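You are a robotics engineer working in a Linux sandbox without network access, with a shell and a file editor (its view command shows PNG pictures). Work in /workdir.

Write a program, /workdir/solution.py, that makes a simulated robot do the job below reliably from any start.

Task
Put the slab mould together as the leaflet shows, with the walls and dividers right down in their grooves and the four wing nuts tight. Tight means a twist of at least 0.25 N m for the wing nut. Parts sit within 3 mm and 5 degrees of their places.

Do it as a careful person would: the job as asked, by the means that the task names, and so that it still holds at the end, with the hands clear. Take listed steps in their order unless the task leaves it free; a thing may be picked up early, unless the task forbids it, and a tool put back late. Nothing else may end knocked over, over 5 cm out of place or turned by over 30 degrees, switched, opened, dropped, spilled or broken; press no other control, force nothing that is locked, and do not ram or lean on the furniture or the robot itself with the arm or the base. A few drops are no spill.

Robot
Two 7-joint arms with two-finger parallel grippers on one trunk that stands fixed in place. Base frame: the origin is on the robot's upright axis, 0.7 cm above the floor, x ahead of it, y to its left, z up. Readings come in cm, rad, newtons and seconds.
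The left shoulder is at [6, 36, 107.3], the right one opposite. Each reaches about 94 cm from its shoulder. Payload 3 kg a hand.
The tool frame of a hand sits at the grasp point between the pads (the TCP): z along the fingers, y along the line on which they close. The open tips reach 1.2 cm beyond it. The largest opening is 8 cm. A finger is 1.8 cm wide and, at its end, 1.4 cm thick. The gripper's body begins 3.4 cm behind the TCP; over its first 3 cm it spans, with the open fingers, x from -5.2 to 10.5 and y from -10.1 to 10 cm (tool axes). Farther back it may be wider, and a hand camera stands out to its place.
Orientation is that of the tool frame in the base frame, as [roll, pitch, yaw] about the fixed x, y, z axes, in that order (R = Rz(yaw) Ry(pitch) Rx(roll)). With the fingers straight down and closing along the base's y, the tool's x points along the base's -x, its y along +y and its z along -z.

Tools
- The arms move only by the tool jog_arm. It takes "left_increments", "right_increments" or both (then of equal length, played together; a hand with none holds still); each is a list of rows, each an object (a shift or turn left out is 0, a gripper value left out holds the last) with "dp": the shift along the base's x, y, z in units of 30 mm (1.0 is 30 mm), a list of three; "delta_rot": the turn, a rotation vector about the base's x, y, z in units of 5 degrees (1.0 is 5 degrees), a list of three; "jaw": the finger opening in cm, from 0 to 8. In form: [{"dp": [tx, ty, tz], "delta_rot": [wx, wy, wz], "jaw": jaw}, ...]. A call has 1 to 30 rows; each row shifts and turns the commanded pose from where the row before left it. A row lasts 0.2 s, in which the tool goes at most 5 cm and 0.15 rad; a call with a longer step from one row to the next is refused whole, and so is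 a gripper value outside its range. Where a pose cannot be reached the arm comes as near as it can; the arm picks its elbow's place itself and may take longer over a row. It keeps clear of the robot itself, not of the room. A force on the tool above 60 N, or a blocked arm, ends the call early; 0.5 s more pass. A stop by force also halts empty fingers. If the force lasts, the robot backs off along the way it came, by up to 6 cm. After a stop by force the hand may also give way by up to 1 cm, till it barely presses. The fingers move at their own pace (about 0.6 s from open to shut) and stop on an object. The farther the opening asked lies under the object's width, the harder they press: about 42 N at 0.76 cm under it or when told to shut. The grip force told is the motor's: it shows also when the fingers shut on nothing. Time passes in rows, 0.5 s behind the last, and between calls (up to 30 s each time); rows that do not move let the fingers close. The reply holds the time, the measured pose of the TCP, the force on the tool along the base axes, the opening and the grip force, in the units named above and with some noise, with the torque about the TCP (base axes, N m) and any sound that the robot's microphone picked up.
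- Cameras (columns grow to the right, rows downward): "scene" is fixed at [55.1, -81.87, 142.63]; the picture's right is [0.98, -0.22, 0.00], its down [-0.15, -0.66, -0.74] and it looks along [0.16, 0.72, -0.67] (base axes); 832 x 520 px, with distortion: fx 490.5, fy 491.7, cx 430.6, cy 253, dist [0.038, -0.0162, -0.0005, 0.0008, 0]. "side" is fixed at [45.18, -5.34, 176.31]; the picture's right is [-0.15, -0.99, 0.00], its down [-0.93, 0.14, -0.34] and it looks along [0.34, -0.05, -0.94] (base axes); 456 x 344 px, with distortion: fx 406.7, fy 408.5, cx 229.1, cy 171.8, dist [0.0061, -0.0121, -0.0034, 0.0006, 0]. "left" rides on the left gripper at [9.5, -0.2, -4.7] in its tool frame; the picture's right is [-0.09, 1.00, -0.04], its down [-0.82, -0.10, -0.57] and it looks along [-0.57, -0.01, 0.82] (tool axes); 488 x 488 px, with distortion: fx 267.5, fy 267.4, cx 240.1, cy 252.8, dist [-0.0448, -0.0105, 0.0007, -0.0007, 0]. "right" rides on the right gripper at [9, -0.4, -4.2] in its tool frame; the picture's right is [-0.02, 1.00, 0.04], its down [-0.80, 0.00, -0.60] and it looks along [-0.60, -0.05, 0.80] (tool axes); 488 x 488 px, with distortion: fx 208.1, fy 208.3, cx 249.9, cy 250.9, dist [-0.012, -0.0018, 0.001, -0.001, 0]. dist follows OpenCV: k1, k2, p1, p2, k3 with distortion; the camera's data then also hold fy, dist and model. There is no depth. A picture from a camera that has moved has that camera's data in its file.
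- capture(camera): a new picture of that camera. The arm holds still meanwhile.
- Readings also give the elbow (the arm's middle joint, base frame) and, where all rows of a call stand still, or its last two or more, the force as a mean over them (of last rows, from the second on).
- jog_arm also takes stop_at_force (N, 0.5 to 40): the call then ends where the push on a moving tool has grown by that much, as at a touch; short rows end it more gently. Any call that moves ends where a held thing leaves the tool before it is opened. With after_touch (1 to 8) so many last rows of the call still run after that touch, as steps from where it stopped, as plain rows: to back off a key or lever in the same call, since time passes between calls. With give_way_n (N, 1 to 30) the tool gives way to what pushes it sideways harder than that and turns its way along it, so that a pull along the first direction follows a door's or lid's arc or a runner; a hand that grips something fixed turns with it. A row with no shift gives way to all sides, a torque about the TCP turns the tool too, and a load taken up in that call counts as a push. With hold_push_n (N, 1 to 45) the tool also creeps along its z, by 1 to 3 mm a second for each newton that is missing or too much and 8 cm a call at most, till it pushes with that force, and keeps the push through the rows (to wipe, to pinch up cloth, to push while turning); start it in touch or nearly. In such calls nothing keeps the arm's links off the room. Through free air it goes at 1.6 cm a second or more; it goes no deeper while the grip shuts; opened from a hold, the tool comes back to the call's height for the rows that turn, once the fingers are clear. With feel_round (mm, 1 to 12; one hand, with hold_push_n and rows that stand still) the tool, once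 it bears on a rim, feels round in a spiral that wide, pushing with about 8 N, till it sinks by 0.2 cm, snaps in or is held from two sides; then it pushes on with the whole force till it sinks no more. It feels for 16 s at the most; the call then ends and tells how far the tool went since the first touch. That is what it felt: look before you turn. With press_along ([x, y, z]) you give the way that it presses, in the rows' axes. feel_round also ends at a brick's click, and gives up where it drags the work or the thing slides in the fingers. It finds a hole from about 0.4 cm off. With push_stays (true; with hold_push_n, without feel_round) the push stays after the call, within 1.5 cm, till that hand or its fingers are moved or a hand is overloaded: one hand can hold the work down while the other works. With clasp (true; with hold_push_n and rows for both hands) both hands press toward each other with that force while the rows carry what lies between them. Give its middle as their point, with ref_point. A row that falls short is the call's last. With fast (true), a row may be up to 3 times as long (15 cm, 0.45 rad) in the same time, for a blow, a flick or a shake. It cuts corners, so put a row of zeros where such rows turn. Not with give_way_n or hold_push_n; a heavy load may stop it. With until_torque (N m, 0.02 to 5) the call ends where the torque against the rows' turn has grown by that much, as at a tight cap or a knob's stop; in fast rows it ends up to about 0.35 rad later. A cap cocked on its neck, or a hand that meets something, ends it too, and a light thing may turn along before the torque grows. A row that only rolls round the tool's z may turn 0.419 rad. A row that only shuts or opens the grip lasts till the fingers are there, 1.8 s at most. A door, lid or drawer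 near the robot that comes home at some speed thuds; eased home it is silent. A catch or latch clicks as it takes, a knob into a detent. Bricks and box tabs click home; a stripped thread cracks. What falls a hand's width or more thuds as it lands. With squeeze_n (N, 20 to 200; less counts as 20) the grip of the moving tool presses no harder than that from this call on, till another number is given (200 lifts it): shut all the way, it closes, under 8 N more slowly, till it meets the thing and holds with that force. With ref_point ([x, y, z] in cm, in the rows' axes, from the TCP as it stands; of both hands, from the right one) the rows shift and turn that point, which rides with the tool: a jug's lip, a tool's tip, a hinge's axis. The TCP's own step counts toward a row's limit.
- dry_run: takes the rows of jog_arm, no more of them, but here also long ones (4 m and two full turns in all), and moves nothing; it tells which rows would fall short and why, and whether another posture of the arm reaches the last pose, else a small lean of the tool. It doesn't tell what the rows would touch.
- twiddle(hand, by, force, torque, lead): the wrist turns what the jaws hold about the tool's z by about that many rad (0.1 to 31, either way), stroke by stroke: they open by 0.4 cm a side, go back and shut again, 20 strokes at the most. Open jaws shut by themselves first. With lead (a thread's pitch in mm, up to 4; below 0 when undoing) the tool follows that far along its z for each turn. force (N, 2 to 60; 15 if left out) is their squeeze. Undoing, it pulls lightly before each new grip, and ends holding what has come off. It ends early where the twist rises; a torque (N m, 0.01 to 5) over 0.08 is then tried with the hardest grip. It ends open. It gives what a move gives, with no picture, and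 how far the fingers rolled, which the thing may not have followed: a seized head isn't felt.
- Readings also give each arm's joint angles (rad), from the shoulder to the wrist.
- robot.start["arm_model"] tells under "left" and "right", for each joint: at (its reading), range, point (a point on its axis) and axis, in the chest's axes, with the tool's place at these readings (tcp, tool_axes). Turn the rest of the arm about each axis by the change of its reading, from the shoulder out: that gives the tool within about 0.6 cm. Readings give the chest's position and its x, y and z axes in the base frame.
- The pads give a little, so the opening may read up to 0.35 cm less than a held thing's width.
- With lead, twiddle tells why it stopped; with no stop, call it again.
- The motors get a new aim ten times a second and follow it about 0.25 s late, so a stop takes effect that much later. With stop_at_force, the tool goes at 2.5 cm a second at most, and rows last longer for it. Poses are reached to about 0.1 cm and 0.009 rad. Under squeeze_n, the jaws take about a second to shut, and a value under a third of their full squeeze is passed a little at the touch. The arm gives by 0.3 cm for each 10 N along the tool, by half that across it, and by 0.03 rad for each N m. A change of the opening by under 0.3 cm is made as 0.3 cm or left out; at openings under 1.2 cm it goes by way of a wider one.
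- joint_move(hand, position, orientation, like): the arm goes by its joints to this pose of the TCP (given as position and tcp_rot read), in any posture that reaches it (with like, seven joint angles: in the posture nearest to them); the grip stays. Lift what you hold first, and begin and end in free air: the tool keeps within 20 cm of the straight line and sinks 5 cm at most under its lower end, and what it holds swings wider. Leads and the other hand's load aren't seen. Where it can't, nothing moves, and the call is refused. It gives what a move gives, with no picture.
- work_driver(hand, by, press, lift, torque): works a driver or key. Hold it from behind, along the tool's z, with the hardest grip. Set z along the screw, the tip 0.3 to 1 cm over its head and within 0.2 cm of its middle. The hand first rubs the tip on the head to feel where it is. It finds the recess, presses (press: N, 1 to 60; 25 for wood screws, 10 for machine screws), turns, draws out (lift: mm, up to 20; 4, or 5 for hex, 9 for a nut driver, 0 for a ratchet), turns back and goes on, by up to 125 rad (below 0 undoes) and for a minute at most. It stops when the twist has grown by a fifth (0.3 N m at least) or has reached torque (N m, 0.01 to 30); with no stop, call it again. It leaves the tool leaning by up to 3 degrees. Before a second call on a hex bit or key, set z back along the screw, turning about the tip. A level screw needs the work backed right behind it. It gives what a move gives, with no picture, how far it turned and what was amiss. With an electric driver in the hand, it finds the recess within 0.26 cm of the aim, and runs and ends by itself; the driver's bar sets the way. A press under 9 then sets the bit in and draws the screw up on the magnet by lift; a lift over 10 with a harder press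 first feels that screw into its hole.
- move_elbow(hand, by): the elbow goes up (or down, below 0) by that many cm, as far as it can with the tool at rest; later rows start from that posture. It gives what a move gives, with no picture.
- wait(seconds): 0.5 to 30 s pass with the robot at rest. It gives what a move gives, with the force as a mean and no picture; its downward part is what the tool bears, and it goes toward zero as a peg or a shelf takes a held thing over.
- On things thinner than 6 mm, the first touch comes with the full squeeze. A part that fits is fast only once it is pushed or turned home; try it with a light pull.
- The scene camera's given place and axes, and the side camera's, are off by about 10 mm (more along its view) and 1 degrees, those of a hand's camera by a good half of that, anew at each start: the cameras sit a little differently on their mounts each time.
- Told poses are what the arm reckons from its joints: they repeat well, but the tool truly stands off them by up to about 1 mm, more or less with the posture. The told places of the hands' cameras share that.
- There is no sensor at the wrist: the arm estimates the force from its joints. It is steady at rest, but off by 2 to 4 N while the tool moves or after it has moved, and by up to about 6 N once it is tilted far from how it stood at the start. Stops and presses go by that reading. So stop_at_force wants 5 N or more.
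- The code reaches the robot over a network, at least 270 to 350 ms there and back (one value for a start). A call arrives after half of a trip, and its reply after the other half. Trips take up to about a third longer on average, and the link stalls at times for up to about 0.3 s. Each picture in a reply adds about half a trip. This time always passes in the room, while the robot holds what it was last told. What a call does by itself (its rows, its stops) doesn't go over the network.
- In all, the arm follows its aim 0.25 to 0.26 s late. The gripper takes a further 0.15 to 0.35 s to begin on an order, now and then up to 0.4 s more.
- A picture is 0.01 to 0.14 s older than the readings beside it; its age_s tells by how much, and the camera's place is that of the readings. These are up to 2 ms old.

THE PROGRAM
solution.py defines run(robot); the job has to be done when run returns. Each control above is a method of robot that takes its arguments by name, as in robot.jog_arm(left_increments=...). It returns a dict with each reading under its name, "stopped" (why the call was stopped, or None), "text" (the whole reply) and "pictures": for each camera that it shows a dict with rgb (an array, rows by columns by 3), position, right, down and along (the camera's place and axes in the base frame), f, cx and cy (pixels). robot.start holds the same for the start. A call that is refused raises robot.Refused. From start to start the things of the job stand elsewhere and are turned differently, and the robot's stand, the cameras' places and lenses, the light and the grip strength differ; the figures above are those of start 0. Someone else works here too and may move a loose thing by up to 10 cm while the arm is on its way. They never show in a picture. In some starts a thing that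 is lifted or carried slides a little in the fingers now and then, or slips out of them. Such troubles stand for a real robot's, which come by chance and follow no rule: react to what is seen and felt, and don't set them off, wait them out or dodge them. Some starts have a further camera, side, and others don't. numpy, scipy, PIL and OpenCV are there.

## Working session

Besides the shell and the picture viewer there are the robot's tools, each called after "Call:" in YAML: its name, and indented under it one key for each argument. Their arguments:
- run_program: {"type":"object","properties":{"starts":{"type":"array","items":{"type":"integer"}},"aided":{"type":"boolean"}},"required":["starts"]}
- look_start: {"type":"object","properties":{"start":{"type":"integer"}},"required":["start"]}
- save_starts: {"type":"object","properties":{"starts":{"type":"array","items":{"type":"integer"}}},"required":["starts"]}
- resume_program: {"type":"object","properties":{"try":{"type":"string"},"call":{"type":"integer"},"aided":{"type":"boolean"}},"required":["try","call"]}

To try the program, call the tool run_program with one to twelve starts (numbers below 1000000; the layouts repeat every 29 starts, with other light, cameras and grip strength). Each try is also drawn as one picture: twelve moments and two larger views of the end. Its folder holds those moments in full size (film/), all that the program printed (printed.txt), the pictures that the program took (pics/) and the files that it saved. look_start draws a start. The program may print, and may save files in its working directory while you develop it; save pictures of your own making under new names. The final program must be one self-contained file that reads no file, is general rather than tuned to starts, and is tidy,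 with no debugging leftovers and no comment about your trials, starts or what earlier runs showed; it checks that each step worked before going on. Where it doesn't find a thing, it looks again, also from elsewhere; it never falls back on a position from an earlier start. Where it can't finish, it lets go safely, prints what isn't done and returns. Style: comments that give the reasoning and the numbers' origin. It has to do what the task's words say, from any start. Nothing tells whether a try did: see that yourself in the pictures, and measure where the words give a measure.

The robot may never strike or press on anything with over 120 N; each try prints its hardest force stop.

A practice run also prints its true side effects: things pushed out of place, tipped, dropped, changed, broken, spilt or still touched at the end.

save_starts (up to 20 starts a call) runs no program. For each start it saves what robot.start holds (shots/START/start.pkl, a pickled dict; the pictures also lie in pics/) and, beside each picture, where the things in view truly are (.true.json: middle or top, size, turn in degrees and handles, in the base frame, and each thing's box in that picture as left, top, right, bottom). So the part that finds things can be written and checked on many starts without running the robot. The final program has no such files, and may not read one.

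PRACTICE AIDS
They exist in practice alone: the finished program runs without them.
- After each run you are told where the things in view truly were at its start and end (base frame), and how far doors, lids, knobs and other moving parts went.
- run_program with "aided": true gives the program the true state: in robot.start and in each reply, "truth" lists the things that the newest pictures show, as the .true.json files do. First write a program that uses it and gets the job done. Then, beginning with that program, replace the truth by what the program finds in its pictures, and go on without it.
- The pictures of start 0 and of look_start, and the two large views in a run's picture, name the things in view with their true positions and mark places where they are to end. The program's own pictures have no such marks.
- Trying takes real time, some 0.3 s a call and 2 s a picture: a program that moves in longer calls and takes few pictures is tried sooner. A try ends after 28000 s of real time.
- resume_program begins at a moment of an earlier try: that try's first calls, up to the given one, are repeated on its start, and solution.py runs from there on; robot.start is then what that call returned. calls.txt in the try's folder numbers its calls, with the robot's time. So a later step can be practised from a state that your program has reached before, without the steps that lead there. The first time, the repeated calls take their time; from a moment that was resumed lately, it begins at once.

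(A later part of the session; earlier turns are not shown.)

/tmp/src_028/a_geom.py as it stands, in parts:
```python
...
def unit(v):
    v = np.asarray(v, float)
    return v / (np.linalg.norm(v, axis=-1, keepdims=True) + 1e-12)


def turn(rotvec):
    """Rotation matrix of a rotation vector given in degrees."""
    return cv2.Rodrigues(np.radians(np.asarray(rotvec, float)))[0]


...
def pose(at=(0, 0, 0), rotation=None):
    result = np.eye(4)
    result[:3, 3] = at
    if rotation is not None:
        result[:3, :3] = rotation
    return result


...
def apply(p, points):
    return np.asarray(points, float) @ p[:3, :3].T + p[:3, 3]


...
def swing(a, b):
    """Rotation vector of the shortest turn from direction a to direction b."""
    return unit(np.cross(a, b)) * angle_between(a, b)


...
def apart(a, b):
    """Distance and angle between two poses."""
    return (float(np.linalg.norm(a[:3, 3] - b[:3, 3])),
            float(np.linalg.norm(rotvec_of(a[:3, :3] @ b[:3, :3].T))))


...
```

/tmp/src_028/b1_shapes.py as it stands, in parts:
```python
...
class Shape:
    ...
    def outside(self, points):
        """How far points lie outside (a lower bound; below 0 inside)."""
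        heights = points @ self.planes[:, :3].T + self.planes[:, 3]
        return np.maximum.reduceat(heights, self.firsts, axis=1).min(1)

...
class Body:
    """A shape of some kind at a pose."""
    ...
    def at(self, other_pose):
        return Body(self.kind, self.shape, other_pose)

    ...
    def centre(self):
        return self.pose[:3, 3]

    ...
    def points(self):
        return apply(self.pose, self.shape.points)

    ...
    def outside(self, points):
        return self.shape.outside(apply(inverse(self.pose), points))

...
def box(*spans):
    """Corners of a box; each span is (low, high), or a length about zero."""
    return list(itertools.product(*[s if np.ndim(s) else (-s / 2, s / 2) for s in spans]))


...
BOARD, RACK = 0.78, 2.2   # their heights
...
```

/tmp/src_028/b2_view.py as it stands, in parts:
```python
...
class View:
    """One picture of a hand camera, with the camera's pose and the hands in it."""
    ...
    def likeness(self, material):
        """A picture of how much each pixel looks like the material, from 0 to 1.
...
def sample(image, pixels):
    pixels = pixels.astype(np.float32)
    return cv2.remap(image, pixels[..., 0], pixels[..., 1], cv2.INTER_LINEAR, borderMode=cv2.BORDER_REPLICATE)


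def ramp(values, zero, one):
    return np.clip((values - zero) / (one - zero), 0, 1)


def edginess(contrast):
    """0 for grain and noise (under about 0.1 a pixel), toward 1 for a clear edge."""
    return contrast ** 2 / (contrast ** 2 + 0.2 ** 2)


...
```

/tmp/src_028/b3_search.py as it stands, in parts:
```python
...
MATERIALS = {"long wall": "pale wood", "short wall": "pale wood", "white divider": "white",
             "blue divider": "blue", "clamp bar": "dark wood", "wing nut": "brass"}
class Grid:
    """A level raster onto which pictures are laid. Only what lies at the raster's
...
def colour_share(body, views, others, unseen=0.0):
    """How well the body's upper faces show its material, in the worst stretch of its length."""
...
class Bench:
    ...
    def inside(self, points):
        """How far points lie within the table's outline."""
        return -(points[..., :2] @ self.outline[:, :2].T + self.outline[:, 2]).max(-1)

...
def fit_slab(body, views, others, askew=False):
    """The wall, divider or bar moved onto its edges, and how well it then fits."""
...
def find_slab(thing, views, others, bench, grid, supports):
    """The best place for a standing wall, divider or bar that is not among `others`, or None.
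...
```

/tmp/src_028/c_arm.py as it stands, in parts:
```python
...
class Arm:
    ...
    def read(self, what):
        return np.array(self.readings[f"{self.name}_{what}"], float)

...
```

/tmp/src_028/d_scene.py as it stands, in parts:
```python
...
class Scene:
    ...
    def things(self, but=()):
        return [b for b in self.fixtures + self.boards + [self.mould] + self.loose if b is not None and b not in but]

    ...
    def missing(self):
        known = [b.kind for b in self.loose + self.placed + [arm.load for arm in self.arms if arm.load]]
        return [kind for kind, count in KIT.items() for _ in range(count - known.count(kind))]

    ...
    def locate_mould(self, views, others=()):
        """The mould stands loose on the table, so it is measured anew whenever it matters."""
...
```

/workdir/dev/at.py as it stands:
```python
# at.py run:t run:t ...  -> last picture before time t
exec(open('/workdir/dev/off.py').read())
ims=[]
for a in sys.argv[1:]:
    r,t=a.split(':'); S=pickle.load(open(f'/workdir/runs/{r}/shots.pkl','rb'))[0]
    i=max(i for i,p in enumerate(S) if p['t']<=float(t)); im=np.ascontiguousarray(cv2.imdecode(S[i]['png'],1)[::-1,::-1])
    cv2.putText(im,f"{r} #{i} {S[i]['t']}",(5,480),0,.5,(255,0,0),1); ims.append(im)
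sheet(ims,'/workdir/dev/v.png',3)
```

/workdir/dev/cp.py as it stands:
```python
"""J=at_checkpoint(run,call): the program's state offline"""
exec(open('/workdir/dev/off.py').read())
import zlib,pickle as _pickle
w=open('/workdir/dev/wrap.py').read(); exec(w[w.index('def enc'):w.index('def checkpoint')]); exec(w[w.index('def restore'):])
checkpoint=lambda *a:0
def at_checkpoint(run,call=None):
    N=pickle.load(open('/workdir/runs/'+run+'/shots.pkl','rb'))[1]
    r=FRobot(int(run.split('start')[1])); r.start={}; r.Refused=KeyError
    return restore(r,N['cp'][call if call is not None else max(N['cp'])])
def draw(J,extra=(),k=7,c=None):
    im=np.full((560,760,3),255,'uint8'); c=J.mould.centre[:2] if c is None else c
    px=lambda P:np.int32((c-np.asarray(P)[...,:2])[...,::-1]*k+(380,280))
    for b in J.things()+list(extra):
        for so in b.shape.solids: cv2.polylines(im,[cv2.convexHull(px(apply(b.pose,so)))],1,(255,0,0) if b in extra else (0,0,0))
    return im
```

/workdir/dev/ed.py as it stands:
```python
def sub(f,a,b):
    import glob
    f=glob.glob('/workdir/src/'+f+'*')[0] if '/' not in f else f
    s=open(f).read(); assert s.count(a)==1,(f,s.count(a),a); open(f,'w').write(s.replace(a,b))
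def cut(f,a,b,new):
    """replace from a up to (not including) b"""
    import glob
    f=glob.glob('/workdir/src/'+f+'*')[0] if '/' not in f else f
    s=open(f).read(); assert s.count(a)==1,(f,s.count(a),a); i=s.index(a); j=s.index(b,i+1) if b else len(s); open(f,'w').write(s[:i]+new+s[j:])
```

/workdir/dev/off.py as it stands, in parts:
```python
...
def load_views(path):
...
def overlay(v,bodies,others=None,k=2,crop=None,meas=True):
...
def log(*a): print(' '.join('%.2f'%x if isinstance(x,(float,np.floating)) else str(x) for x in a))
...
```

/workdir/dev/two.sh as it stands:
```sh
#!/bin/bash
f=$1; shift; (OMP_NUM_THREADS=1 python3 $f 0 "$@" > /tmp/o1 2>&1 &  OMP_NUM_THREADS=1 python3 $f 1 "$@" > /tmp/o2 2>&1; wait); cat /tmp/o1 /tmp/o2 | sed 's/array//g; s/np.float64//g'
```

View /workdir/dev/v.png

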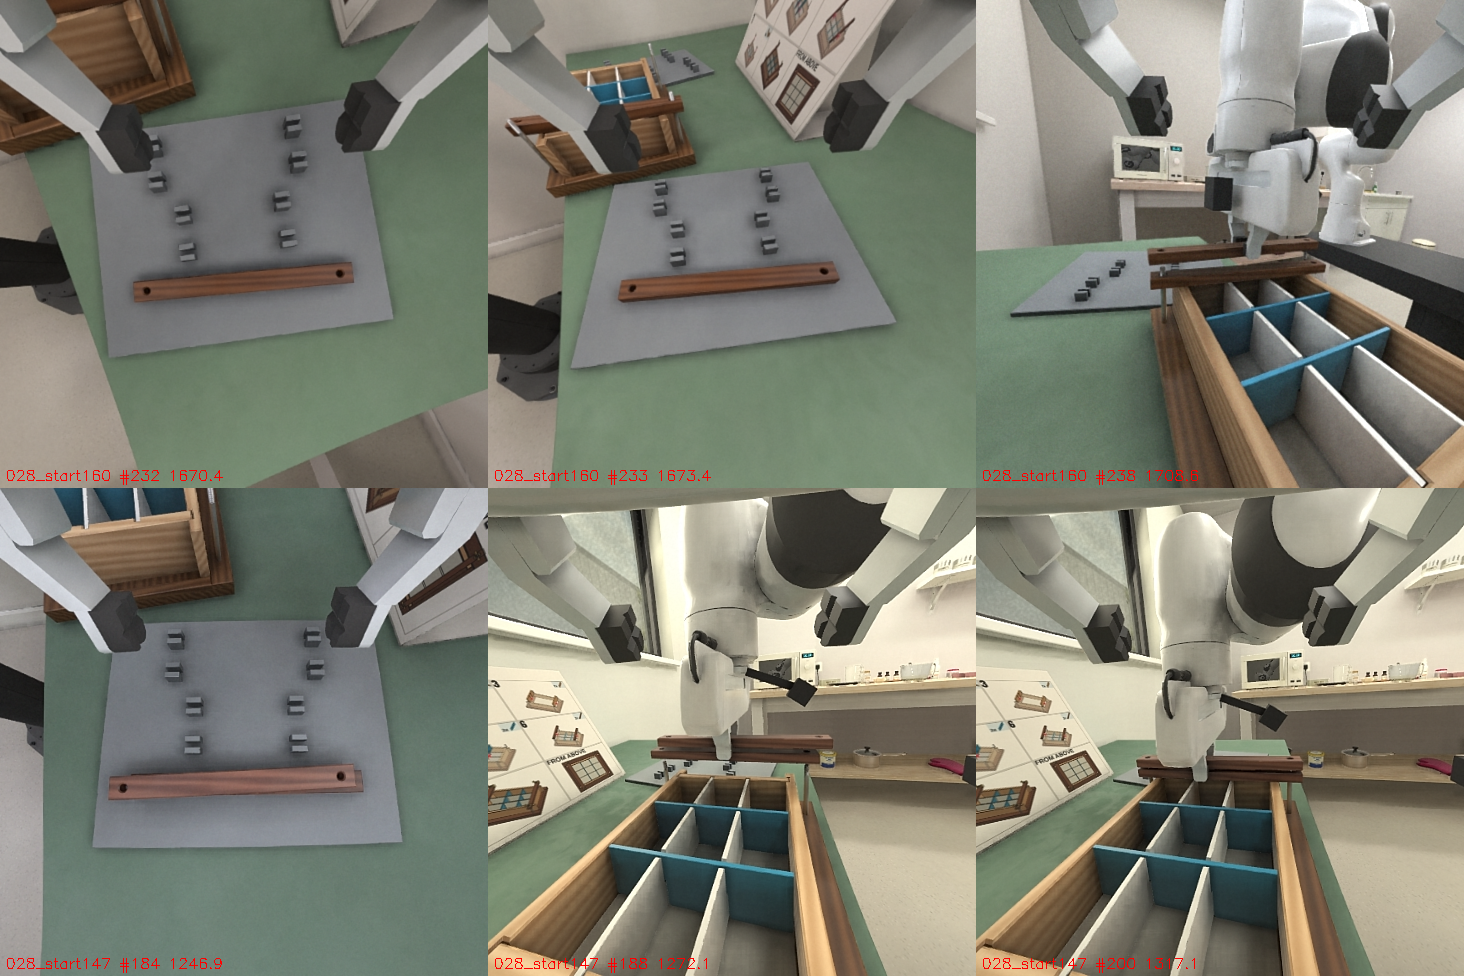

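```bash
cd /workdir && python3 dev/at.py 028_start146:1560 028_start148:420 028_start153:900 028_start162:820 028_start162:1668 028_start163:1752; grep -v "update" runs/028_start162/log.txt | sed 's/np.float64//g; s/  */ /g; s/array//g' | awk '$1>690' | grep -v "STOP\|elbow\|mould\|board\|in hand" | cut -c1-200 | head -90
```

```text
 690.9 left -0.02 grip 0.38 span 0.38 dz -0.04 [ 0.6 -2.1 0.3]
 690.9 vantage [65.5 15.5 95.7] y-90 tilt44 0.03
 694.5 INJECT white divider 8 6.70
 700.4 TROUBLE the white divider slipped out of the fingers
 700.4 CHECKPOINT 268 ('white divider',) cpu 103
 791.2 found white divider (([ 52.77, -35.35, 76.55]), 92, ([0., 0., 1.]))
 791.2 plans [(0, (1.7)), (2, (1.7)), (0, (2.0)), (2, (2.0))]
 824.1 slab fit [ 0.02 0.06 -0. ] 0.85 0.86 [0. 0. 1.] cut 0.88
 824.1 plans [(0, (2.0)), (2, (2.0)), (0, (1.7)), (2, (1.7))]
 824.1 pick right white divider [ 76.2 -27.3 78.5] y3 tilt0 off [0. 0. 1.15] open 1.78 cost 3.10
 831.1 there 1.00 opening 1.74
 836.0 left -0.10 grip 0.38 span 0.38 dz -0.03 [ 2.5 -1.8 0.2]
 836.0 vantage [65.4 15.4 95.8] y-90 tilt44 0.03
 848.0 hover error [ 0.05 -0.03 2.91] [ 0.21 0.21 -0.14]
 851.8 hover error [-0.03 -0.08 -0.01] [-0.26 -0.19 -0.16]
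 861.8 entered [0.68 0.65] off [0.05 0.05] [ 0.09 -0.08 0.01] [ 0.7 -0.5 -1. ]
 869.0 pressed 0.09 [-0.1 -0.5 -1.2]
 872.4 SEATED white divider [-0.06 -0.02 0.07] [-0. 0.05 -0.01]
 872.4 CHECKPOINT 331 ('white divider',) cpu 132
 872.4 plans [(0, (2.0))]
 888.6 fallen white divider 15 0.50
 888.6 found white divider None
 888.6 CHECKPOINT 337 ('white divider',) cpu 141
 982.0 found white divider (([ 53.3 , -46.62, 76.71]), 92, ([ 0., 0., -1.]))
 982.0 plans [(0, None)]
1015.7 slab fit [0. 0. 0.] 0.00 0.00 [ 0. 0. -1.] cut 0.02
1015.7 plans [(0, None)]
1032.1 free spots 109 16 [(([ 67.44, -53.49, 74.36]), 0), (([ 67.44, -53.49, 74.36]), 180)]
1046.4 slab fit [0. 0. 0.] 0.00 0.00 [ 0. 0. -1.] cut 0.02
1046.4 TROUBLE found no way to move the white divider
1046.4 CHECKPOINT 391 ('white divider',) cpu 176
1046.4 plans [(0, None)]
1065.5 slab fit [0. 0. 0.] 0.00 0.00 [ 0. 0. -1.] cut 0.02
1065.5 plans [(0, None)]
1081.9 free spots 109 17 [(([ 67.44, -53.49, 74.36]), 0), (([ 67.44, -53.49, 74.36]), 180)]
1096.2 fallen white divider 15 0.65
1096.2 found white divider (([ 62.69, -33.39, 74.62]), 84, ([-0.01, -1. , 0.08]))
1096.2 CHECKPOINT 409 ('white divider',) cpu 193
1096.2 plans []
1117.5 slab fit [ 0.01 -0.14 -0.03] 0.42 0.37 [ 0.01 -1. 0.08] cut 0.05
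1117.5 shove white divider 44 [((6.813893202388675), '[ 63.2 -29.1 76.4] y-6 tilt1', ([-0.42, -4.18]))]
1147.7 CHECKPOINT 419 ('white divider',) cpu 206
1147.7 plans []
1161.8 fallen white divider 15 0.50
1161.8 found white divider None
1161.8 found blue divider (([ 75.58, -38.08, 77.4 ]), 0, ([0., 0., 1.]))
1161.8 found blue divider (([ 75.59, -34.07, 77.38]), 14, ([0., 0., 1.]))
1161.8 fallen clamp bar 11 0.89
1161.8 found clamp bar (([ 74.62, -42.24, 75.64]), 1, ([0. , 0.06, 1. ]))
1161.8 CHECKPOINT 425 ('white divider',) cpu 223
1262.3 found white divider (([ 53.04, -43.61, 76.55]), 92, ([ 0., 0., -1.]))
1262.3 found clamp bar (([ 75.7 , -46.22, 75.51]), 0, ([0., 0., 1.]))
1262.3 plans [(0, None)]
1297.6 slab fit [0. 0. 0.] 0.00 0.00 [ 0. 0. -1.] cut 0.02
1297.6 plans [(0, None)]
1314.0 free spots 80 16 [(([ 67.44, -53.49, 74.36]), 0), (([ 67.44, -53.49, 74.36]), 180)]
1328.5 slab fit [0. 0. 0.] 0.00 0.00 [ 0. 0. -1.] cut 0.03
1328.5 TROUBLE found no way to move the white divider
1328.5 CHECKPOINT 477 ('white divider',) cpu 260
1328.5 plans [(0, None)]
1351.2 slab fit [0. 0. 0.] 0.00 0.00 [ 0. 0. -1.] cut 0.02
1351.2 plans [(0, None)]
1367.5 free spots 80 16 [(([ 67.44, -53.49, 74.36]), 0), (([ 67.44, -53.49, 74.36]), 180)]
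1381.6 fallen white divider 15 0.50
1381.6 found white divider None
1381.6 CHECKPOINT 497 ('white divider',) cpu 277
1473.8 found white divider (([ 52.83, -35.34, 76.59]), 92, ([ 0., 0., -1.]))
1473.8 plans [(0, None)]
1513.0 slab fit [0. 0. 0.] 0.00 0.00 [ 0. 0. -1.] cut 0.02
1513.0 plans [(0, None)]
1530.2 free spots 80 14 [(([ 67.44, -53.49, 74.36]), 0), (([ 67.44, -53.49, 74.36]), 180)]
1544.6 fallen white divider 15 0.50
1544.6 found white divider None
1544.6 CHECKPOINT 551 ('white divider',) cpu 323
1638.4 found white divider (([ 52.85, -35.48, 76.59]), 92, ([0., 0., 1.]))
1638.4 plans [(0, (1.9))]
1670.1 slab fit [0. 0. 0.] 0.20 0.22 [0. 0. 1.] cut 0.03
1670.1 plans [(0, (1.9))]
1670.1 pick right white divider [ 52.9 -35.5 77.7] y92 tilt0 off [0. 0. 1.15] open 1.78 cost 1.91
1676.2 there 0.76 opening 1.76
1681.0 left -0.00 grip 0.00 span 0.38 dz 0.00 [ 0.7 0.3 -0.2]
1682.5 TROUBLE the fingers missed the white divider
1682.5 CHECKPOINT 596 ('white divider',) cpu 347
1682.5 plans [(0, (2.4))]
1704.0 fallen white divider 15 0.50
1704.0 found white divider None
1704.0 CHECKPOINT 605 ('white divider',) cpu 358
1795.8 found white divider (([ 52.79, -35.42, 76.54]), 92, ([ 0., 0., -1.]))
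1795.8 plans [(0, None)]
1830.8 slab fit [0. 0. 0.] 0.00 0.00 [ 0. 0. -1.] cut 0.03
```

View /workdir/dev/v.png

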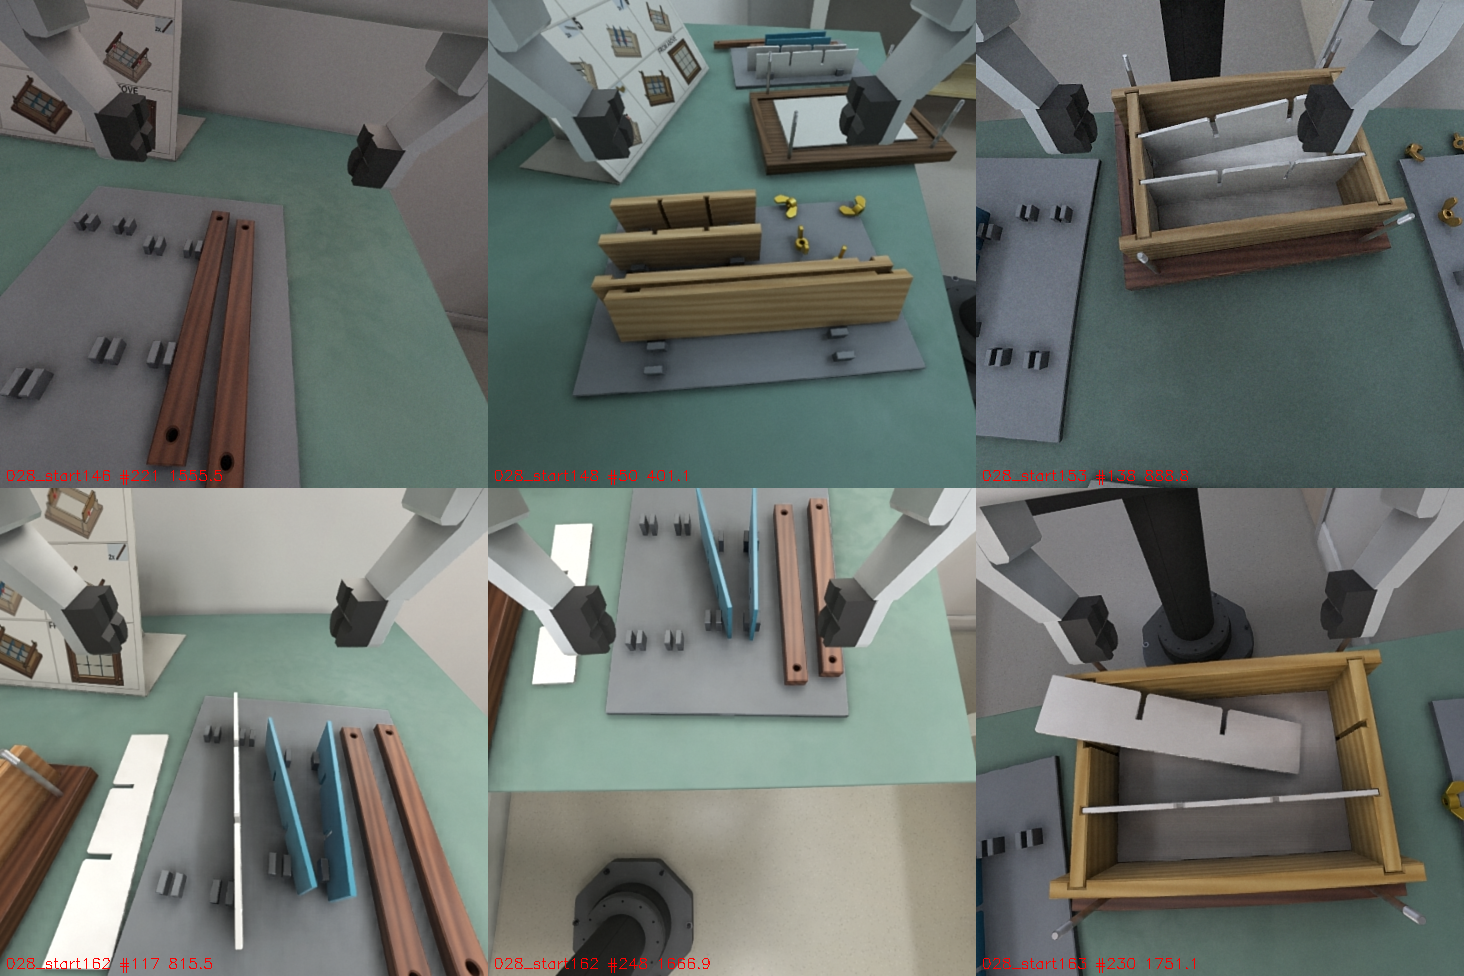

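```bash
cd /workdir && cat dev/fit.py | head -30; cat dev/ed.py; python3 -c "
import cv2; print(cv2.__version__); print(cv2.createLineSegmentDetector())"; cat > dev/lost.py <<'EOF'
"""cases(): every recorded search for a lost slab, as (run, call, kind)"""
import sys,re; _a=sys.argv; sys.argv=['x']
exec(open('/workdir/dev/cp.py').read()); sys.argv=_a
def cases(pat='02[4-8]*'):
    out=[]
    for f in sorted(glob.glob(f'/workdir/runs/{pat}/log.txt')):
        L=open(f).read().split('\n'); cp=None; seen=0; last=None
        for i,l in enumerate(L):
            m=re.search(r'CHECKPOINT (\d+) \(\'([a-z ]+)',l)
            if m: cp=(int(m[1]),m[2],float(l.split()[0]))
            if 'CHECKPOINT' in l and not m: cp=None
            if ' pick ' in l or ' shove ' in l and '[]' not in l: seen=0
            if ' board ' in l and cp and not seen:
                seen=1; out.append((f.split('/')[-2],*cp,float(l.split()[0])))
    return out
def load_case(c,upto=0):
    run,call,kind,t0,t1=c; J=at_checkpoint(run,call); V,arms=load_views('/workdir/runs/'+run)
    for a in J.arms:
        arms[a.name].mount,arms[a.name].white=a.mount,a.white
        if a.load and a.opening<max(.12,a.load_width-.5): a.load=None
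    return J,[v for v in V if t0<v.pic['t']<=t1+.05+upto]
if __name__=='__main__' and len(sys.argv)>1 and sys.argv[1]=='list':
    for i,c in enumerate(cases()): print(i,c)
EOF
python3 dev/lost.py list
```

```text
exec(open('/workdir/dev/off.py').read())
def load_run(run):
    V,arms=load_views('/workdir/runs/'+run); N=pickle.load(open('/workdir/runs/'+run+'/shots.pkl','rb'))[1]
    for h in arms: arms[h].mount,arms[h].white=N['arms'][h]
    import zlib
    st=dec(pickle.loads(zlib.decompress(N['cp'][max(N['cp'])])))
    return V,arms,N,st
w=open('/workdir/dev/wrap.py').read(); exec(w[w.index('def enc'):w.index('def checkpoint')])
def fit_of(N,st,V,i):
    f=next(f for f in N['fits'] if i in [k[0] for k in f[0]])
    for k,t,td in f[0]: V[k].trim=t.copy(); V[k].told=td
    sh=st['shapes']
    solids=[apply(p,c) for k,p in f[4] for c in sh[k].solids]
    return Body(f[1],sh[f[1]],f[2]),Body('base',Shape(sh['base'].solids+solids),f[3]),[V[k[0]] for k in f[0]]
if sys.argv[0].endswith('fit.py'):
    V,arms,N,st=load_run(sys.argv[1]); ims=[]
    for i in eval(sys.argv[2]):
        p,m,_=fit_of(N,st,V,i); ims.append(overlay(V[i],[p,m],k=2))
    cv2.imwrite('/workdir/dev/v.png',np.hstack(ims)[...,::-1])
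def sub(f,a,b):
    import glob
    f=glob.glob('/workdir/src/'+f+'*')[0] if '/' not in f else f
    s=open(f).read(); assert s.count(a)==1,(f,s.count(a),a); open(f,'w').write(s.replace(a,b))
def cut(f,a,b,new):
    """replace from a up to (not including) b"""
    import glob
    f=glob.glob('/workdir/src/'+f+'*')[0] if '/' not in f else f
    s=open(f).read(); assert s.count(a)==1,(f,s.count(a),a); i=s.index(a); j=s.index(b,i+1) if b else len(s); open(f,'w').write(s[:i]+new+s[j:])
4.12.0
< cv2.LineSegmentDetector 0x7f44bbe58c10>
0 ('027_start117', 90, 'long wall', 250.5, 332.5)
1 ('028_start146', 118, 'long wall', 319.3, 405.8)
2 ('028_start146', 224, 'short wall', 595.9, 685.8)
3 ('028_start146', 359, 'white divider', 937.6, 1029.1)
4 ('028_start146', 518, 'clamp bar', 1360.8, 1450.2)
5 ('028_start147', 269, 'blue divider', 657.7, 748.0)
6 ('028_start147', 342, 'blue divider', 873.5, 957.7)
7 ('028_start147', 433, 'clamp bar', 1120.8, 1207.2)
8 ('028_start147', 554, 'clamp bar', 1442.3, 1532.2)
9 ('028_start148', 93, 'long wall', 270.7, 357.7)
10 ('028_start150', 97, 'long wall', 271.8, 352.9)
11 ('028_start150', 228, 'long wall', 742.2, 832.6)
12 ('028_start150', 385, 'white divider', 1166.7, 1258.3)
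13 ('028_start150', 517, 'blue divider', 1544.8, 1637.3)
14 ('028_start150', 669, 'clamp bar', 1950.6, 2042.2)
15 ('028_start150', 718, 'clamp bar', 2095.1, 2180.8)
16 ('028_start151', 200, 'short wall', 526.1, 611.4)
17 ('028_start151', 244, 'short wall', 670.2, 754.8)
18 ('028_start151', 320, 'short wall', 882.7, 966.1)
19 ('028_start151', 470, 'blue divider', 1257.9, 1346.3)
20 ('028_start151', 568, 'blue divider', 1542.6, 1638.1)
21 ('028_start151', 693, 'clamp bar', 1861.2, 1952.1)
22 ('028_start151', 749, 'clamp bar', 2014.2, 2100.6)
23 ('028_start153', 178, 'short wall', 449.1, 530.7)
24 ('028_start153', 322, 'white divider', 804.1, 896.1)
25 ('028_start155', 141, 'long wall', 425.3, 511.5)
26 ('028_start155', 300, 'short wall', 835.4, 923.2)
27 ('028_start155', 564, 'blue divider', 1534.1, 1635.2)
28 ('028_start159', 124, 'long wall', 338.4, 421.9)
29 ('028_start159', 351, 'blue divider', 869.5, 962.7)
30 ('028_start159', 431, 'clamp bar', 1080.4, 1175.3)
31 ('028_start160', 207, 'short wall', 520.9, 608.3)
32 ('028_start160', 285, 'short wall', 750.8, 832.7)
33 ('028_start160', 469, 'blue divider', 1266.3, 1355.4)
34 ('028_start160', 576, 'clamp bar', 1540.4, 1630.5)
35 ('028_start160', 695, 'clamp bar', 1868.2, 1967.7)
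36 ('028_start161', 178, 'short wall', 444.0, 529.5)
37 ('028_start161', 341, 'blue divider', 848.2, 940.1)
38 ('028_start161', 423, 'clamp bar', 1059.4, 1146.5)
39 ('028_start162', 181, 'short wall', 456.8, 540.4)
40 ('028_start162', 268, 'white divider', 700.4, 791.2)
41 ('028_start162', 337, 'white divider', 888.6, 982.0)
42 ('028_start162', 425, 'white divider', 1161.8, 1262.3)
43 ('028_start162', 605, 'white divider', 1704.0, 1795.8)
44 ('028_start163', 95, 'long wall', 271.9, 355.7)
45 ('028_start163', 252, 'short wall', 680.5, 765.5)
46 ('028_start163', 386, 'white divider', 1054.3, 1136.6)
47 ('028_start163', 453, 'white divider', 1263.5, 1358.5)
```

```bash
cd /workdir && cat > dev/nf.py <<'EOF'
def strokes(self, material):
    """The picture's straight edges that border on the material, each as the rays to its ends."""
    detector, bright = cv2.createLineSegmentDetector(), np.uint8(255 * self.light ** (1 / 2.2))
    found = [detector.detect(bright[..., channel].copy())[0] for channel in (0, 2)]
    ends = np.concatenate([lines.reshape(-1, 2, 2) for lines in found if lines is not None])
    ends = ends[np.linalg.norm(ends[:, 1] - ends[:, 0], axis=1) > 16]
    across = unit(ends[:, 1] - ends[:, 0])[:, None, ::-1] * (1, -1)
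    line = np.linspace(ends[:, 0], ends[:, 1], 7, axis=1)
    sides = [sample(self.likeness(material), line + way * across).mean(1) for way in (-1.5, 1.5)]
    ends = ends[np.maximum(*sides) > 0.2]
    if not len(ends): return np.zeros((0,2,3))
    flat = cv2.undistortPoints(((ends - self.middle) / self.focal).reshape(-1, 1, 2), np.eye(3), np.array(self.distortion))
    return unit(np.c_[flat[:, 0], np.ones(len(flat))] @ self.pose[:3, :3].T).reshape(-1, 2, 3)
View.strokes=strokes

class Strokes:
    """The straight edges in several pictures. Each tells of a plane through its camera."""

    def __init__(self, views, material):
        rays = [view.strokes(material) for view in views]
        self.owners = np.repeat(np.eye(len(views)), [len(r) for r in rays], axis=0)
        self.rays, self.eyes = np.concatenate(rays), self.owners @ [view.pose[:3, 3] for view in views]
        self.normals = unit(np.cross(self.rays[:, 0], self.rays[:, 1]))
        self.aheads, self.asides = unit(self.rays.sum(1)), unit(self.rays[:, 1] - self.rays[:, 0])
        self.halves = np.linalg.norm(self.rays[:, 1] - self.rays[:, 0], axis=1) / np.linalg.norm(self.rays.sum(1), axis=1)

    def cover(self, lines, within):
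        """For lines in space, given by their ends: the share of each that each view confirms."""
        shares = []
        for ends in np.array_split(lines, len(lines) // 500 + 1):
            off, ahead, aside = (np.float32(ends @ axes.T - (self.eyes * axes).sum(1)) for axes in (self.normals, self.aheads, self.asides))
            places = aside / ahead.clip(1)
            overlap = np.ptp(places.clip(-self.halves, self.halves), axis=1)
            share = overlap ** 2 / (np.ptp(places, axis=1) + 1e-6) / (2 * self.halves) * ramp(abs(off).max(1), 2 * within, within)
            shares.append((share @ self.owners).clip(0, 1))
        return np.concatenate(shares)

    def lines(self, wanted):
        """Lines in space that three or more views agree on, the most distinct first."""
        reach = (self.eyes * self.normals).sum(1) - self.eyes @ self.normals.T
        depths = reach[:, None] / (self.rays @ self.normals.T + 1e-9)
        i, j = np.nonzero(((depths > 8) & (depths < 50)).all(1) & (abs(self.normals @ self.normals.T) < 0.97))
        lines = self.eyes[i, None] + depths[i, :, j, None] * self.rays[i]
        lines = lines[wanted(lines)]
        votes = self.cover(lines, 0.08).sum(1)
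        if DBG: print('strokes',len(self.rays),'pairs',len(i),len(lines))
        merits = (votes - 2) * np.linalg.norm(lines[:, 1] - lines[:, 0], axis=1)
        while merits.max(initial=0) > 0:
            best = lines[merits.argmax()]
            if DBG: print('  line',best.ravel().round(1),merits.max().round(1),votes[merits.argmax()].round(1))
            yield best
            merits[np.linalg.norm(np.cross(lines - best[0], unit(best[1] - best[0])), axis=2).max(1) < 0.7] = 0
DBG=0
def find_fallen(thing, views, others, bench, guesses=()):
    strokes, length = Strokes(views, MATERIALS[thing.kind]), thing.shape.size[0]
    corners = np.array(box(*thing.shape.size))
    edges = np.array([pair for pair in itertools.combinations(corners, 2) if (pair[0] != pair[1]).sum() == 1 and pair[0][1]==pair[1][1] or thing.kind=='clamp bar' and (pair[0] != pair[1]).sum() == 1])
    weights = np.linalg.norm(edges[:, 1] - edges[:, 0], axis=1) ** 0.5

    def room(points):
        return np.min([b.outside(points.reshape(-1, 3)) for b in others], axis=0).reshape(points.shape[:-1])

    def unknown(lines):
        sizes, heights = np.linalg.norm(lines[:, 1] - lines[:, 0], axis=1), lines[..., 2] - bench.height
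        keep = (sizes > 0.25 * length) & (sizes < length + 1) & (abs(heights - 7) < 7).all(1) & (bench.inside(lines).max(1) > 1.5)
        gaps = room(np.linspace(*lines[keep].swapaxes(0, 1), 4))
        keep[keep] = (gaps.max(0) > 0.3) & (gaps.min(0) > -0.3)
        return keep

    places = []
    for start, end in itertools.islice(strokes.lines(unknown), 8):
        frame, play = pose((start + end) / 2, turn(swing(X, end - start))), (length - np.linalg.norm(end - start)) / 2
        tries = np.array([frame @ pose(shift * X, turn(roll * X)) @ pose(corner * (0, 1, 1)) for roll in range(0, 360, 6)
                          for shift in np.linspace(-play, play, 2 * int(play/1.5+.7) + 1) for corner in corners[:2]])
        lines = np.array([apply(place, edges) for place in tries])
        free = room(np.array([apply(place, corners * (0.8, 0, 0.8)) for place in tries])).min(1) > 0
        if free.any():
            merits = strokes.cover(lines[free].reshape(-1, 2, 3), 0.15).sum(1).reshape(-1, len(edges)) @ weights
            places += zip(merits, tries[free])
    chosen = []
    for merit, place in sorted(places, key=lambda p: -p[0]):
        if len(chosen) < 12 and all(apart(place, other)[0] > 0.8 for other in chosen):
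            chosen.append(place)
    fits = [fit_slab(thing.at(place), views, others, True) for place in chosen]
    if DBG: print([(f[0].centre.round(1),round(float(f[1]),2)) for f in fits])
    return max(fits, key=lambda f: f[1], default=(None, 0))
EOF
cat > dev/tlost.py <<'EOF'
exec(open('/workdir/dev/lost.py').read().split("if __name__")[0])
if os.path.exists('/workdir/dev/nf.py'): exec(open('/workdir/dev/nf.py').read())
C=cases(); idx=eval(sys.argv[2]) if len(sys.argv)>2 else range(len(C)); DBG=len(sys.argv)>3
for i in list(idx)[int(sys.argv[1])::2]:
    c=C[i]; J,views=load_case(c); kind=c[2]; _l=log; log=lambda *a:0
    J.locate_mould(views); J.loose=[b for b in J.loose if colour_share(b,views,J.things(),unseen=1.)>.4]
    t=time.time(); th=Body(kind,J.shapes[kind],None)
    b,f=find_fallen(th,views,J.things(),J.bench); t=time.time()-t
    s=find_slab(th,views,J.things(),J.bench,Grid((72, 0), (32, 72), 0.25), J.bench.height + np.array([0, BOARD]))
    print(i,c[0][4:],kind,J.missing(),'NEW %.2f'%f,b and (b.centre.round(1),b.pose[2,:3].round(2)),'OLD',s and ('%.2f'%fit_slab(s,views,J.things())[1],s.centre.round(1)),'%.0fs'%t,flush=True)
    if b:
        v=max(views,key=lambda v:len(v.edges(b,J.things())[0])/np.linalg.norm(v.pose[:3,3]-b.centre))
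        im=overlay(v,[b],J.things(),k=1,crop=(b.centre,125)); cv2.putText(im,'%d %.2f'%(i,f),(3,15),0,.5,(255,255,0),2); cv2.imwrite('/tmp/lost%02d.png'%i,im[...,::-1])
EOF
dev/two.sh dev/tlost.py '(24,40,47,34)' d
```

```text
strokes 2154 pairs 1424323 95568
  line [ 60.2 -10.2  74.5  59.1 -31.9  74.4] 174.2 10.0
  line [ 89.5 -32.   74.5  90.6 -11.6  74.4] 160.3 9.9
  line [ 82.5 -11.1  74.6  60.5  -9.9  74.5] 154.2 9.0
  line [62.5 -3.5 80.5 61.5  9.6 83.7] 100.5 9.4
  line [93.7 -6.6 75.9 96.1 15.  75.8] 96.8 6.5
  line [95.8 10.6 75.5 98.4 32.4 75.2] 72.9 5.3
  line [ 89.3 -35.8  74.5  89.8 -15.2  75. ] 70.1 5.4
  line [ 59.9  -9.7  75.8  59.  -31.2  75.1] 64.6 5.0
[(([61.4,  7.3, 80.7]), 0.58), (([62.4,  5.2, 80.5]), 0.0), (([60.6,  6.2, 85.4]), 0.22), (([62.4,  5.2, 80.5]), 0.23), (([60.5,  5.5, 85. ]), 0.25), (([59.6,  6.9, 81.9]), 0.0), (([61.4,  7.3, 80.7]), 0.58), (([60.8,  4. , 84.8]), 0.15), (([63.3,  6.9, 84.9]), 0.0), (([62.8,  2.7, 80. ]), 0.0), (([59.7,  5.3, 81.5]), 0.0), (([63.4,  5.2, 84.5]), 0.0)]
24 start153 white divider ['white divider'] NEW 0.58 (([61.4,  7.3, 80.7]), ([ 0.24, -0.01, -0.97])) OLD None 15s
strokes 2515 pairs 1790180 94870
  line [91.7 -7.6 73.9 70.4 -9.8 73.9] 162.5 9.6
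  line [61.2 -6.9 81.4 66.4 13.  75.8] 151.5 9.1
  line [ 61.1 -10.9  73.9  63.4 -32.7  73.9] 134.5 8.1
  line [ 94.  -31.1  73.9  92.  -11.7  74.1] 111.3 7.7
  line [68.2 10.1 80.4 68.7 17.1 80.4] 55.4 9.8
  line [61.8 14.1 75.7 60.1  7.6 77.7] 49.1 8.9
  line [ 61.  -10.9  74.7  63.4 -32.6  74.1] 45.6 4.1
  line [60.8 28.6 73.8 69.  28.2 73.8] 40.4 6.9
[(([61.5,  3.6, 78.5]), 0.73), (([61.5,  3.6, 78.5]), 0.91), (([61.5,  3.6, 78.5]), 0.91), (([66.9,  6.9, 82.1]), 0.19), (([61.5,  3.6, 78.5]), 0.91), (([63.4, 10.6, 76.5]), 0.0), (([69.5,  6.7, 82. ]), 0.0), (([69.8,  5.5, 78.3]), 0.0), (([66.9,  8.5, 82.4]), 0.0), (([67.2, 10.8, 82.1]), 0.0), (([69.6,  6.6, 78.7]), 0.42), (([67.3, 11.6, 82.1]), 0.0)]
47 start163 white divider ['white divider'] NEW 0.91 (([61.5,  3.6, 78.5]), ([ 0.26,  0.96, -0.05])) OLD None 27s
strokes 2672 pairs 1906564 116275
  line [55.8 20.5 75.1 77.1 17.5 75. ] 170.3 9.9
  line [ 61.7 -19.3  75.   59.6 -41.3  75. ] 166.6 9.5
  line [ 63.9 -19.2  74.8  84.7 -18.5  74.8] 145.8 9.0
  line [ 82.8 -21.2  75.2  61.7 -19.2  75.1] 121.3 7.7
  line [86.  16.5 75.  88.7 35.7 75. ] 93.2 6.8
  line [ 94.6   5.3  74.8  92.6 -13.2  74.7] 91.7 6.9
  line [58.4 40.2 75.1 56.3 25.1 75. ] 76.2 7.0
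  line [ 70.6 -14.3  74.7  63.5 -14.5  74.6] 55.8 9.9
[(([ 74.4, -16.5,  74.5]), 0.79), (([ 74.4, -16.5,  74.5]), 0.63), (([ 74.4, -16.5,  74.5]), 0.63), (([ 67.4, -16.7,  74.6]), 0.0), (([ 67.4, -16.7,  74.6]), 0.0), (([ 67.4, -16.7,  74.6]), 0.0), (([ 67.4, -16.7,  74.6]), 0.0), (([ 74.4, -16.5,  74.5]), 0.79), (([ 72.1, -22.5,  74.8]), 0.27), (([ 66.9, -16.2,  76.2]), 0.0), (([ 66.9, -16.7,  74.6]), 0.0), (([ 74.3, -15.9,  73.1]), 0.0)]
40 start162 white divider ['white divider'] NEW 0.79 (([ 74.4, -16.5,  74.5]), ([-0.  , -1.  , -0.01])) OLD ('0.40', ([ 52.8, -35.4,  76.6])) 22sdev/two.sh: line 2: 10809 Killed                     OMP_NUM_THREADS=1 python3 $f 1 "$@" > /tmp/o2 2>&1
```

```bash
cd /workdir && free -m | head -2; python3 - <<'EOF'
exec(open('dev/ed.py').read())
f='dev/nf.py'
cut(f,"    across = unit(ends[:, 1] - ends[:, 0])[:, None","    flat = cv2.undist",'''    across = unit(ends[:, 1] - ends[:, 0])[:, ::-1] * (1, -1)
    line = np.linspace(ends[:, 0], ends[:, 1], 7)
    colours, likeness = ([sample(image, line + way * across).mean(0) for way in (-1.5, 1.5)]
                         for image in (np.log(self.light + 0.02), self.likeness(material)))
    merits = np.linalg.norm(ends[:, 1] - ends[:, 0], axis=1) * edginess(np.linalg.norm(colours[1] - colours[0], axis=1) / 3)
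    merits *= np.maximum(*likeness) > 0.2
    ends = ends[np.argsort(-merits)[:np.count_nonzero(merits).__index__() and min(80, np.count_nonzero(merits)) or 1]]
''')
sub(f,"return np.min([b.outside(points.reshape(-1, 3)) for b in others]","return np.min([b.outside(points.reshape(-1, 3)) - 0.4 * (b.kind in ('table','board')) for b in others]")
sub(f,"(gaps.max(0) > 0.3) & (gaps.min(0) > -0.3)","(gaps.mean(0) > 0.22) & (gaps.min(0) > -0.3)")
sub(f,".min(1) > 0\n",".min(1) > -0.3\n")
EOF
dev/two.sh dev/tlost.py | sort -n | cut -c1-200
```

```text
               total        used        free      shared  buff/cache   available
Mem:            3984         357        3644          13         207        3627
0 start117 long wall ['long wall'] NEW 0.00 (([53.1, -1.6, 77.7]), ([ 0.02, -0.69,  0.72])) OLD None 11s
1 start146 long wall ['long wall'] NEW 0.73 (([72.2, 15.8, 78.1]), ([ 0.  ,  0.26, -0.96])) OLD None 10s
2 start146 short wall ['short wall'] NEW 0.00 (([81.8, 21.1, 77.6]), ([ 0.03, -1.  , -0.01])) OLD None 11s
3 start146 white divider ['white divider', 'wing nut'] NEW 0.77 (([ 66.9, -27.7,  76.2]), ([-0.1 , -0.99,  0.1 ])) OLD None 10s
4 start146 clamp bar ['clamp bar', 'clamp bar'] NEW 0.86 (([ 68.9, -47. ,  75.9]), ([ 0.  ,  0.08, -1.  ])) OLD ('0.84', ([ 70. , -43.7,  76. ])) 9s
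5 start147 blue divider ['blue divider', 'blue divider'] NEW 0.77 (([ 76.8, -29.3,  77.4]), ([-0.02,  1.  ,  0.01])) OLD None 5s
6 start147 blue divider ['blue divider'] NEW 0.81 (([ 79.1, -28.7,  76.6]), ([-0.1 ,  0.99,  0.01])) OLD None 6s
7 start147 clamp bar ['clamp bar'] NEW 0.00 (([74.8, -1. , 81. ]), ([-0.  ,  0.71, -0.71])) OLD None 10s
8 start147 clamp bar ['clamp bar'] NEW 0.44 (([75. , -4.7, 82.6]), ([ 0.  , -0.41, -0.91])) OLD None 10s
9 start148 long wall ['long wall'] NEW 0.68 (([75.1, 30.4, 77. ]), ([ 0.  ,  0.41, -0.91])) OLD ('0.00', ([76.9, 28.5, 76.9])) 9s
10 start150 long wall ['long wall'] NEW 0.18 (([72.1, -0.5, 78.4]), ([-0.  ,  0.62,  0.78])) OLD None 9s
11 start150 long wall ['long wall'] NEW 0.00 (([62.5, -2.9, 76.3]), ([ 0.  , -0.98,  0.17])) OLD None 10s
12 start150 white divider ['white divider'] NEW 0.82 (([ 71.7, -19.3,  73.9]), ([-0.01,  0.98, -0.2 ])) OLD None 10s
13 start150 blue divider ['blue divider'] NEW 0.72 (([ 74.8, -28.9,  76.1]), ([ 0.,  0., -1.])) OLD ('0.81', ([ 74.8, -28.9,  76.1])) 5s
14 start150 clamp bar ['clamp bar'] NEW 0.00 (([74.6, -0.2, 78.3]), ([0.  , 0.97, 0.23])) OLD None 8s
15 start150 clamp bar ['clamp bar'] NEW 0.35 (([73.1, -0.4, 80.7]), ([ 0.  , -0.45, -0.89])) OLD None 8s
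16 start151 short wall ['short wall'] NEW 0.58 (([74.3, 20.2, 82. ]), ([ 0.01,  0.01, -1.  ])) OLD None 10s
17 start151 short wall ['short wall', 'short wall', 'wing nut', 'wing nut'] NEW 0.75 (([73.8, 17.6, 77.1]), ([-0.07,  0.42,  0.91])) OLD ('0.46', ([80.5, 16. , 76.6])) 12s
18 start151 short wall ['short wall'] NEW 0.80 (([73.9, 15.5, 76. ]), ([-0.01,  1.  ,  0.01])) OLD None 14s
19 start151 blue divider ['blue divider', 'wing nut'] NEW 0.64 (([ 77.6, -28.4,  76.3]), ([ 0., -0., -1.])) OLD ('0.74', ([ 77.6, -28.4,  76.3])) 5s
20 start151 blue divider ['blue divider'] NEW 0.58 (([ 78.7, -31.4,  75.5]), ([-0.  ,  1.  ,  0.01])) OLD None 5s
21 start151 clamp bar ['clamp bar'] NEW 0.00 (([72.5, -2.1, 79.8]), ([-0.02, -0.66,  0.75])) OLD ('0.36', ([ 82. , -36.7,  75.4])) 11s
22 start151 clamp bar ['clamp bar'] NEW 0.00 (([72.4, -3.6, 78.6]), ([-0.  ,  0.58, -0.81])) OLD None 12s
23 start153 short wall ['short wall'] NEW 0.54 (([61.6, 19. , 77.5]), ([ 0.  , -0.68, -0.73])) OLD ('0.83', ([80.4, 32.9, 77.2])) 10s
24 start153 white divider ['white divider'] NEW 0.76 (([61.4,  7.3, 80.7]), ([-0.24, -0.01,  0.97])) OLD None 9s
25 start155 long wall ['long wall'] NEW 0.17 (([72.2,  8. , 78.2]), ([ 0.  , -0.19,  0.98])) OLD ('0.88', ([79.5, 49.1, 76.6])) 13s
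26 start155 short wall ['short wall'] NEW 0.20 (([75.7,  4.7, 76.5]), ([0.  , 0.93, 0.36])) OLD None 10s
27 start155 blue divider ['blue divider'] NEW 0.87 (([ 80.5, -13.3,  76.4]), ([-0.,  0.,  1.])) OLD ('0.86', ([ 80.5, -13.3,  76.4])) 5s
28 start159 long wall ['long wall'] NEW 0.00 (([61.3,  1. , 77.2]), ([ 0.01,  0.99, -0.11])) OLD ('0.78', ([74.6, 37. , 77.5])) 11s
29 start159 blue divider ['blue divider'] NEW 0.71 (([ 79.6, -22.9,  77.2]), ([ 0.,  0., -1.])) OLD ('0.81', ([ 79.6, -22.9,  77.2])) 5s
30 start159 clamp bar ['clamp bar'] NEW 0.28 (([74.7,  4.2, 82.2]), ([-0.  , -0.67,  0.75])) OLD ('0.84', ([ 75.4, -38.1,  75.4])) 9s
31 start160 short wall ['short wall', 'wing nut'] NEW 0.50 (([74.3,  8.1, 77.6]), ([-0.01, -0.88,  0.47])) OLD None 11s
32 start160 short wall ['short wall', 'wing nut'] NEW 0.43 (([68.2, 13.2, 76.8]), ([-0.,  1.,  0.])) OLD None 12s
33 start160 blue divider ['blue divider', 'wing nut'] NEW 0.75 (([ 75.8, -24.3,  77.1]), ([-0.  ,  0.01, -1.  ])) OLD ('0.84', ([ 75.8, -24.3,  77.1])) 3s
34 start160 clamp bar ['clamp bar'] NEW 0.29 (([74.7,  7.1, 82.3]), ([ 0.  , -0.64, -0.77])) OLD None 10s
35 start160 clamp bar ['clamp bar'] NEW 0.30 (([74.8,  6.8, 82.3]), ([ 0.  , -0.64,  0.77])) OLD ('0.81', ([ 74.2, -30.9,  75.3])) 9s
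36 start161 short wall ['short wall'] NEW 0.16 (([ 71.2, -10.2,  76.5]), ([-0.  ,  0.86,  0.5 ])) OLD ('0.83', ([83.6, 14.9, 76.5])) 11s
37 start161 blue divider ['blue divider'] NEW 0.67 (([ 66.7, -40.2,  76.2]), ([ 0., -0., -1.])) OLD ('0.78', ([ 66.7, -40.2,  76.2])) 4s
38 start161 clamp bar ['clamp bar'] NEW 0.00 (([ 69.8, -10.6,  78.6]), ([0.01, 0.4 , 0.92])) OLD ('0.81', ([ 63.2, -49.3,  74.4])) 10s
39 start162 short wall ['short wall'] NEW 0.16 (([73.4, -0.3, 80.5]), ([-0.01, -0.75,  0.66])) OLD None 12s
40 start162 white divider ['white divider'] NEW 0.79 (([ 74.4, -16.5,  74.5]), ([-0.  , -1.  , -0.01])) OLD ('0.40', ([ 52.8, -35.4,  76.6])) 9s
41 start162 white divider ['white divider'] NEW 0.64 (([ 74.4, -16.4,  74.5]), ([ 0.  , -1.  ,  0.01])) OLD ('0.42', ([ 53.3, -46.6,  76.7])) 10s
42 start162 white divider ['white divider', 'clamp bar'] NEW 0.81 (([ 74.4, -16.4,  74.5]), ([0., 1., 0.])) OLD ('0.40', ([ 53. , -43.6,  76.5])) 10s
43 start162 white divider ['white divider'] NEW 0.78 (([ 74.4, -16.4,  74.5]), ([ 0.  ,  1.  , -0.01])) OLD ('0.41', ([ 52.8, -35.4,  76.5])) 10s
44 start163 long wall ['long wall'] NEW 0.00 (([60.8,  7.1, 74.8]), ([-0.01, -1.  ,  0.03])) OLD None 10s
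45 start163 short wall ['short wall', 'wing nut'] NEW 0.80 (([81.7, 21.7, 73.8]), ([ 0.  ,  1.  , -0.02])) OLD None 13s
46 start163 white divider ['white divider'] NEW 0.77 (([ 75.2, -10.4,  75.3]), ([0.06, 0.98, 0.21])) OLD None 10s
47 start163 white divider ['white divider'] NEW 0.91 (([61.5,  3.6, 78.5]), ([ 0.26,  0.96, -0.05])) OLD None 10s
```

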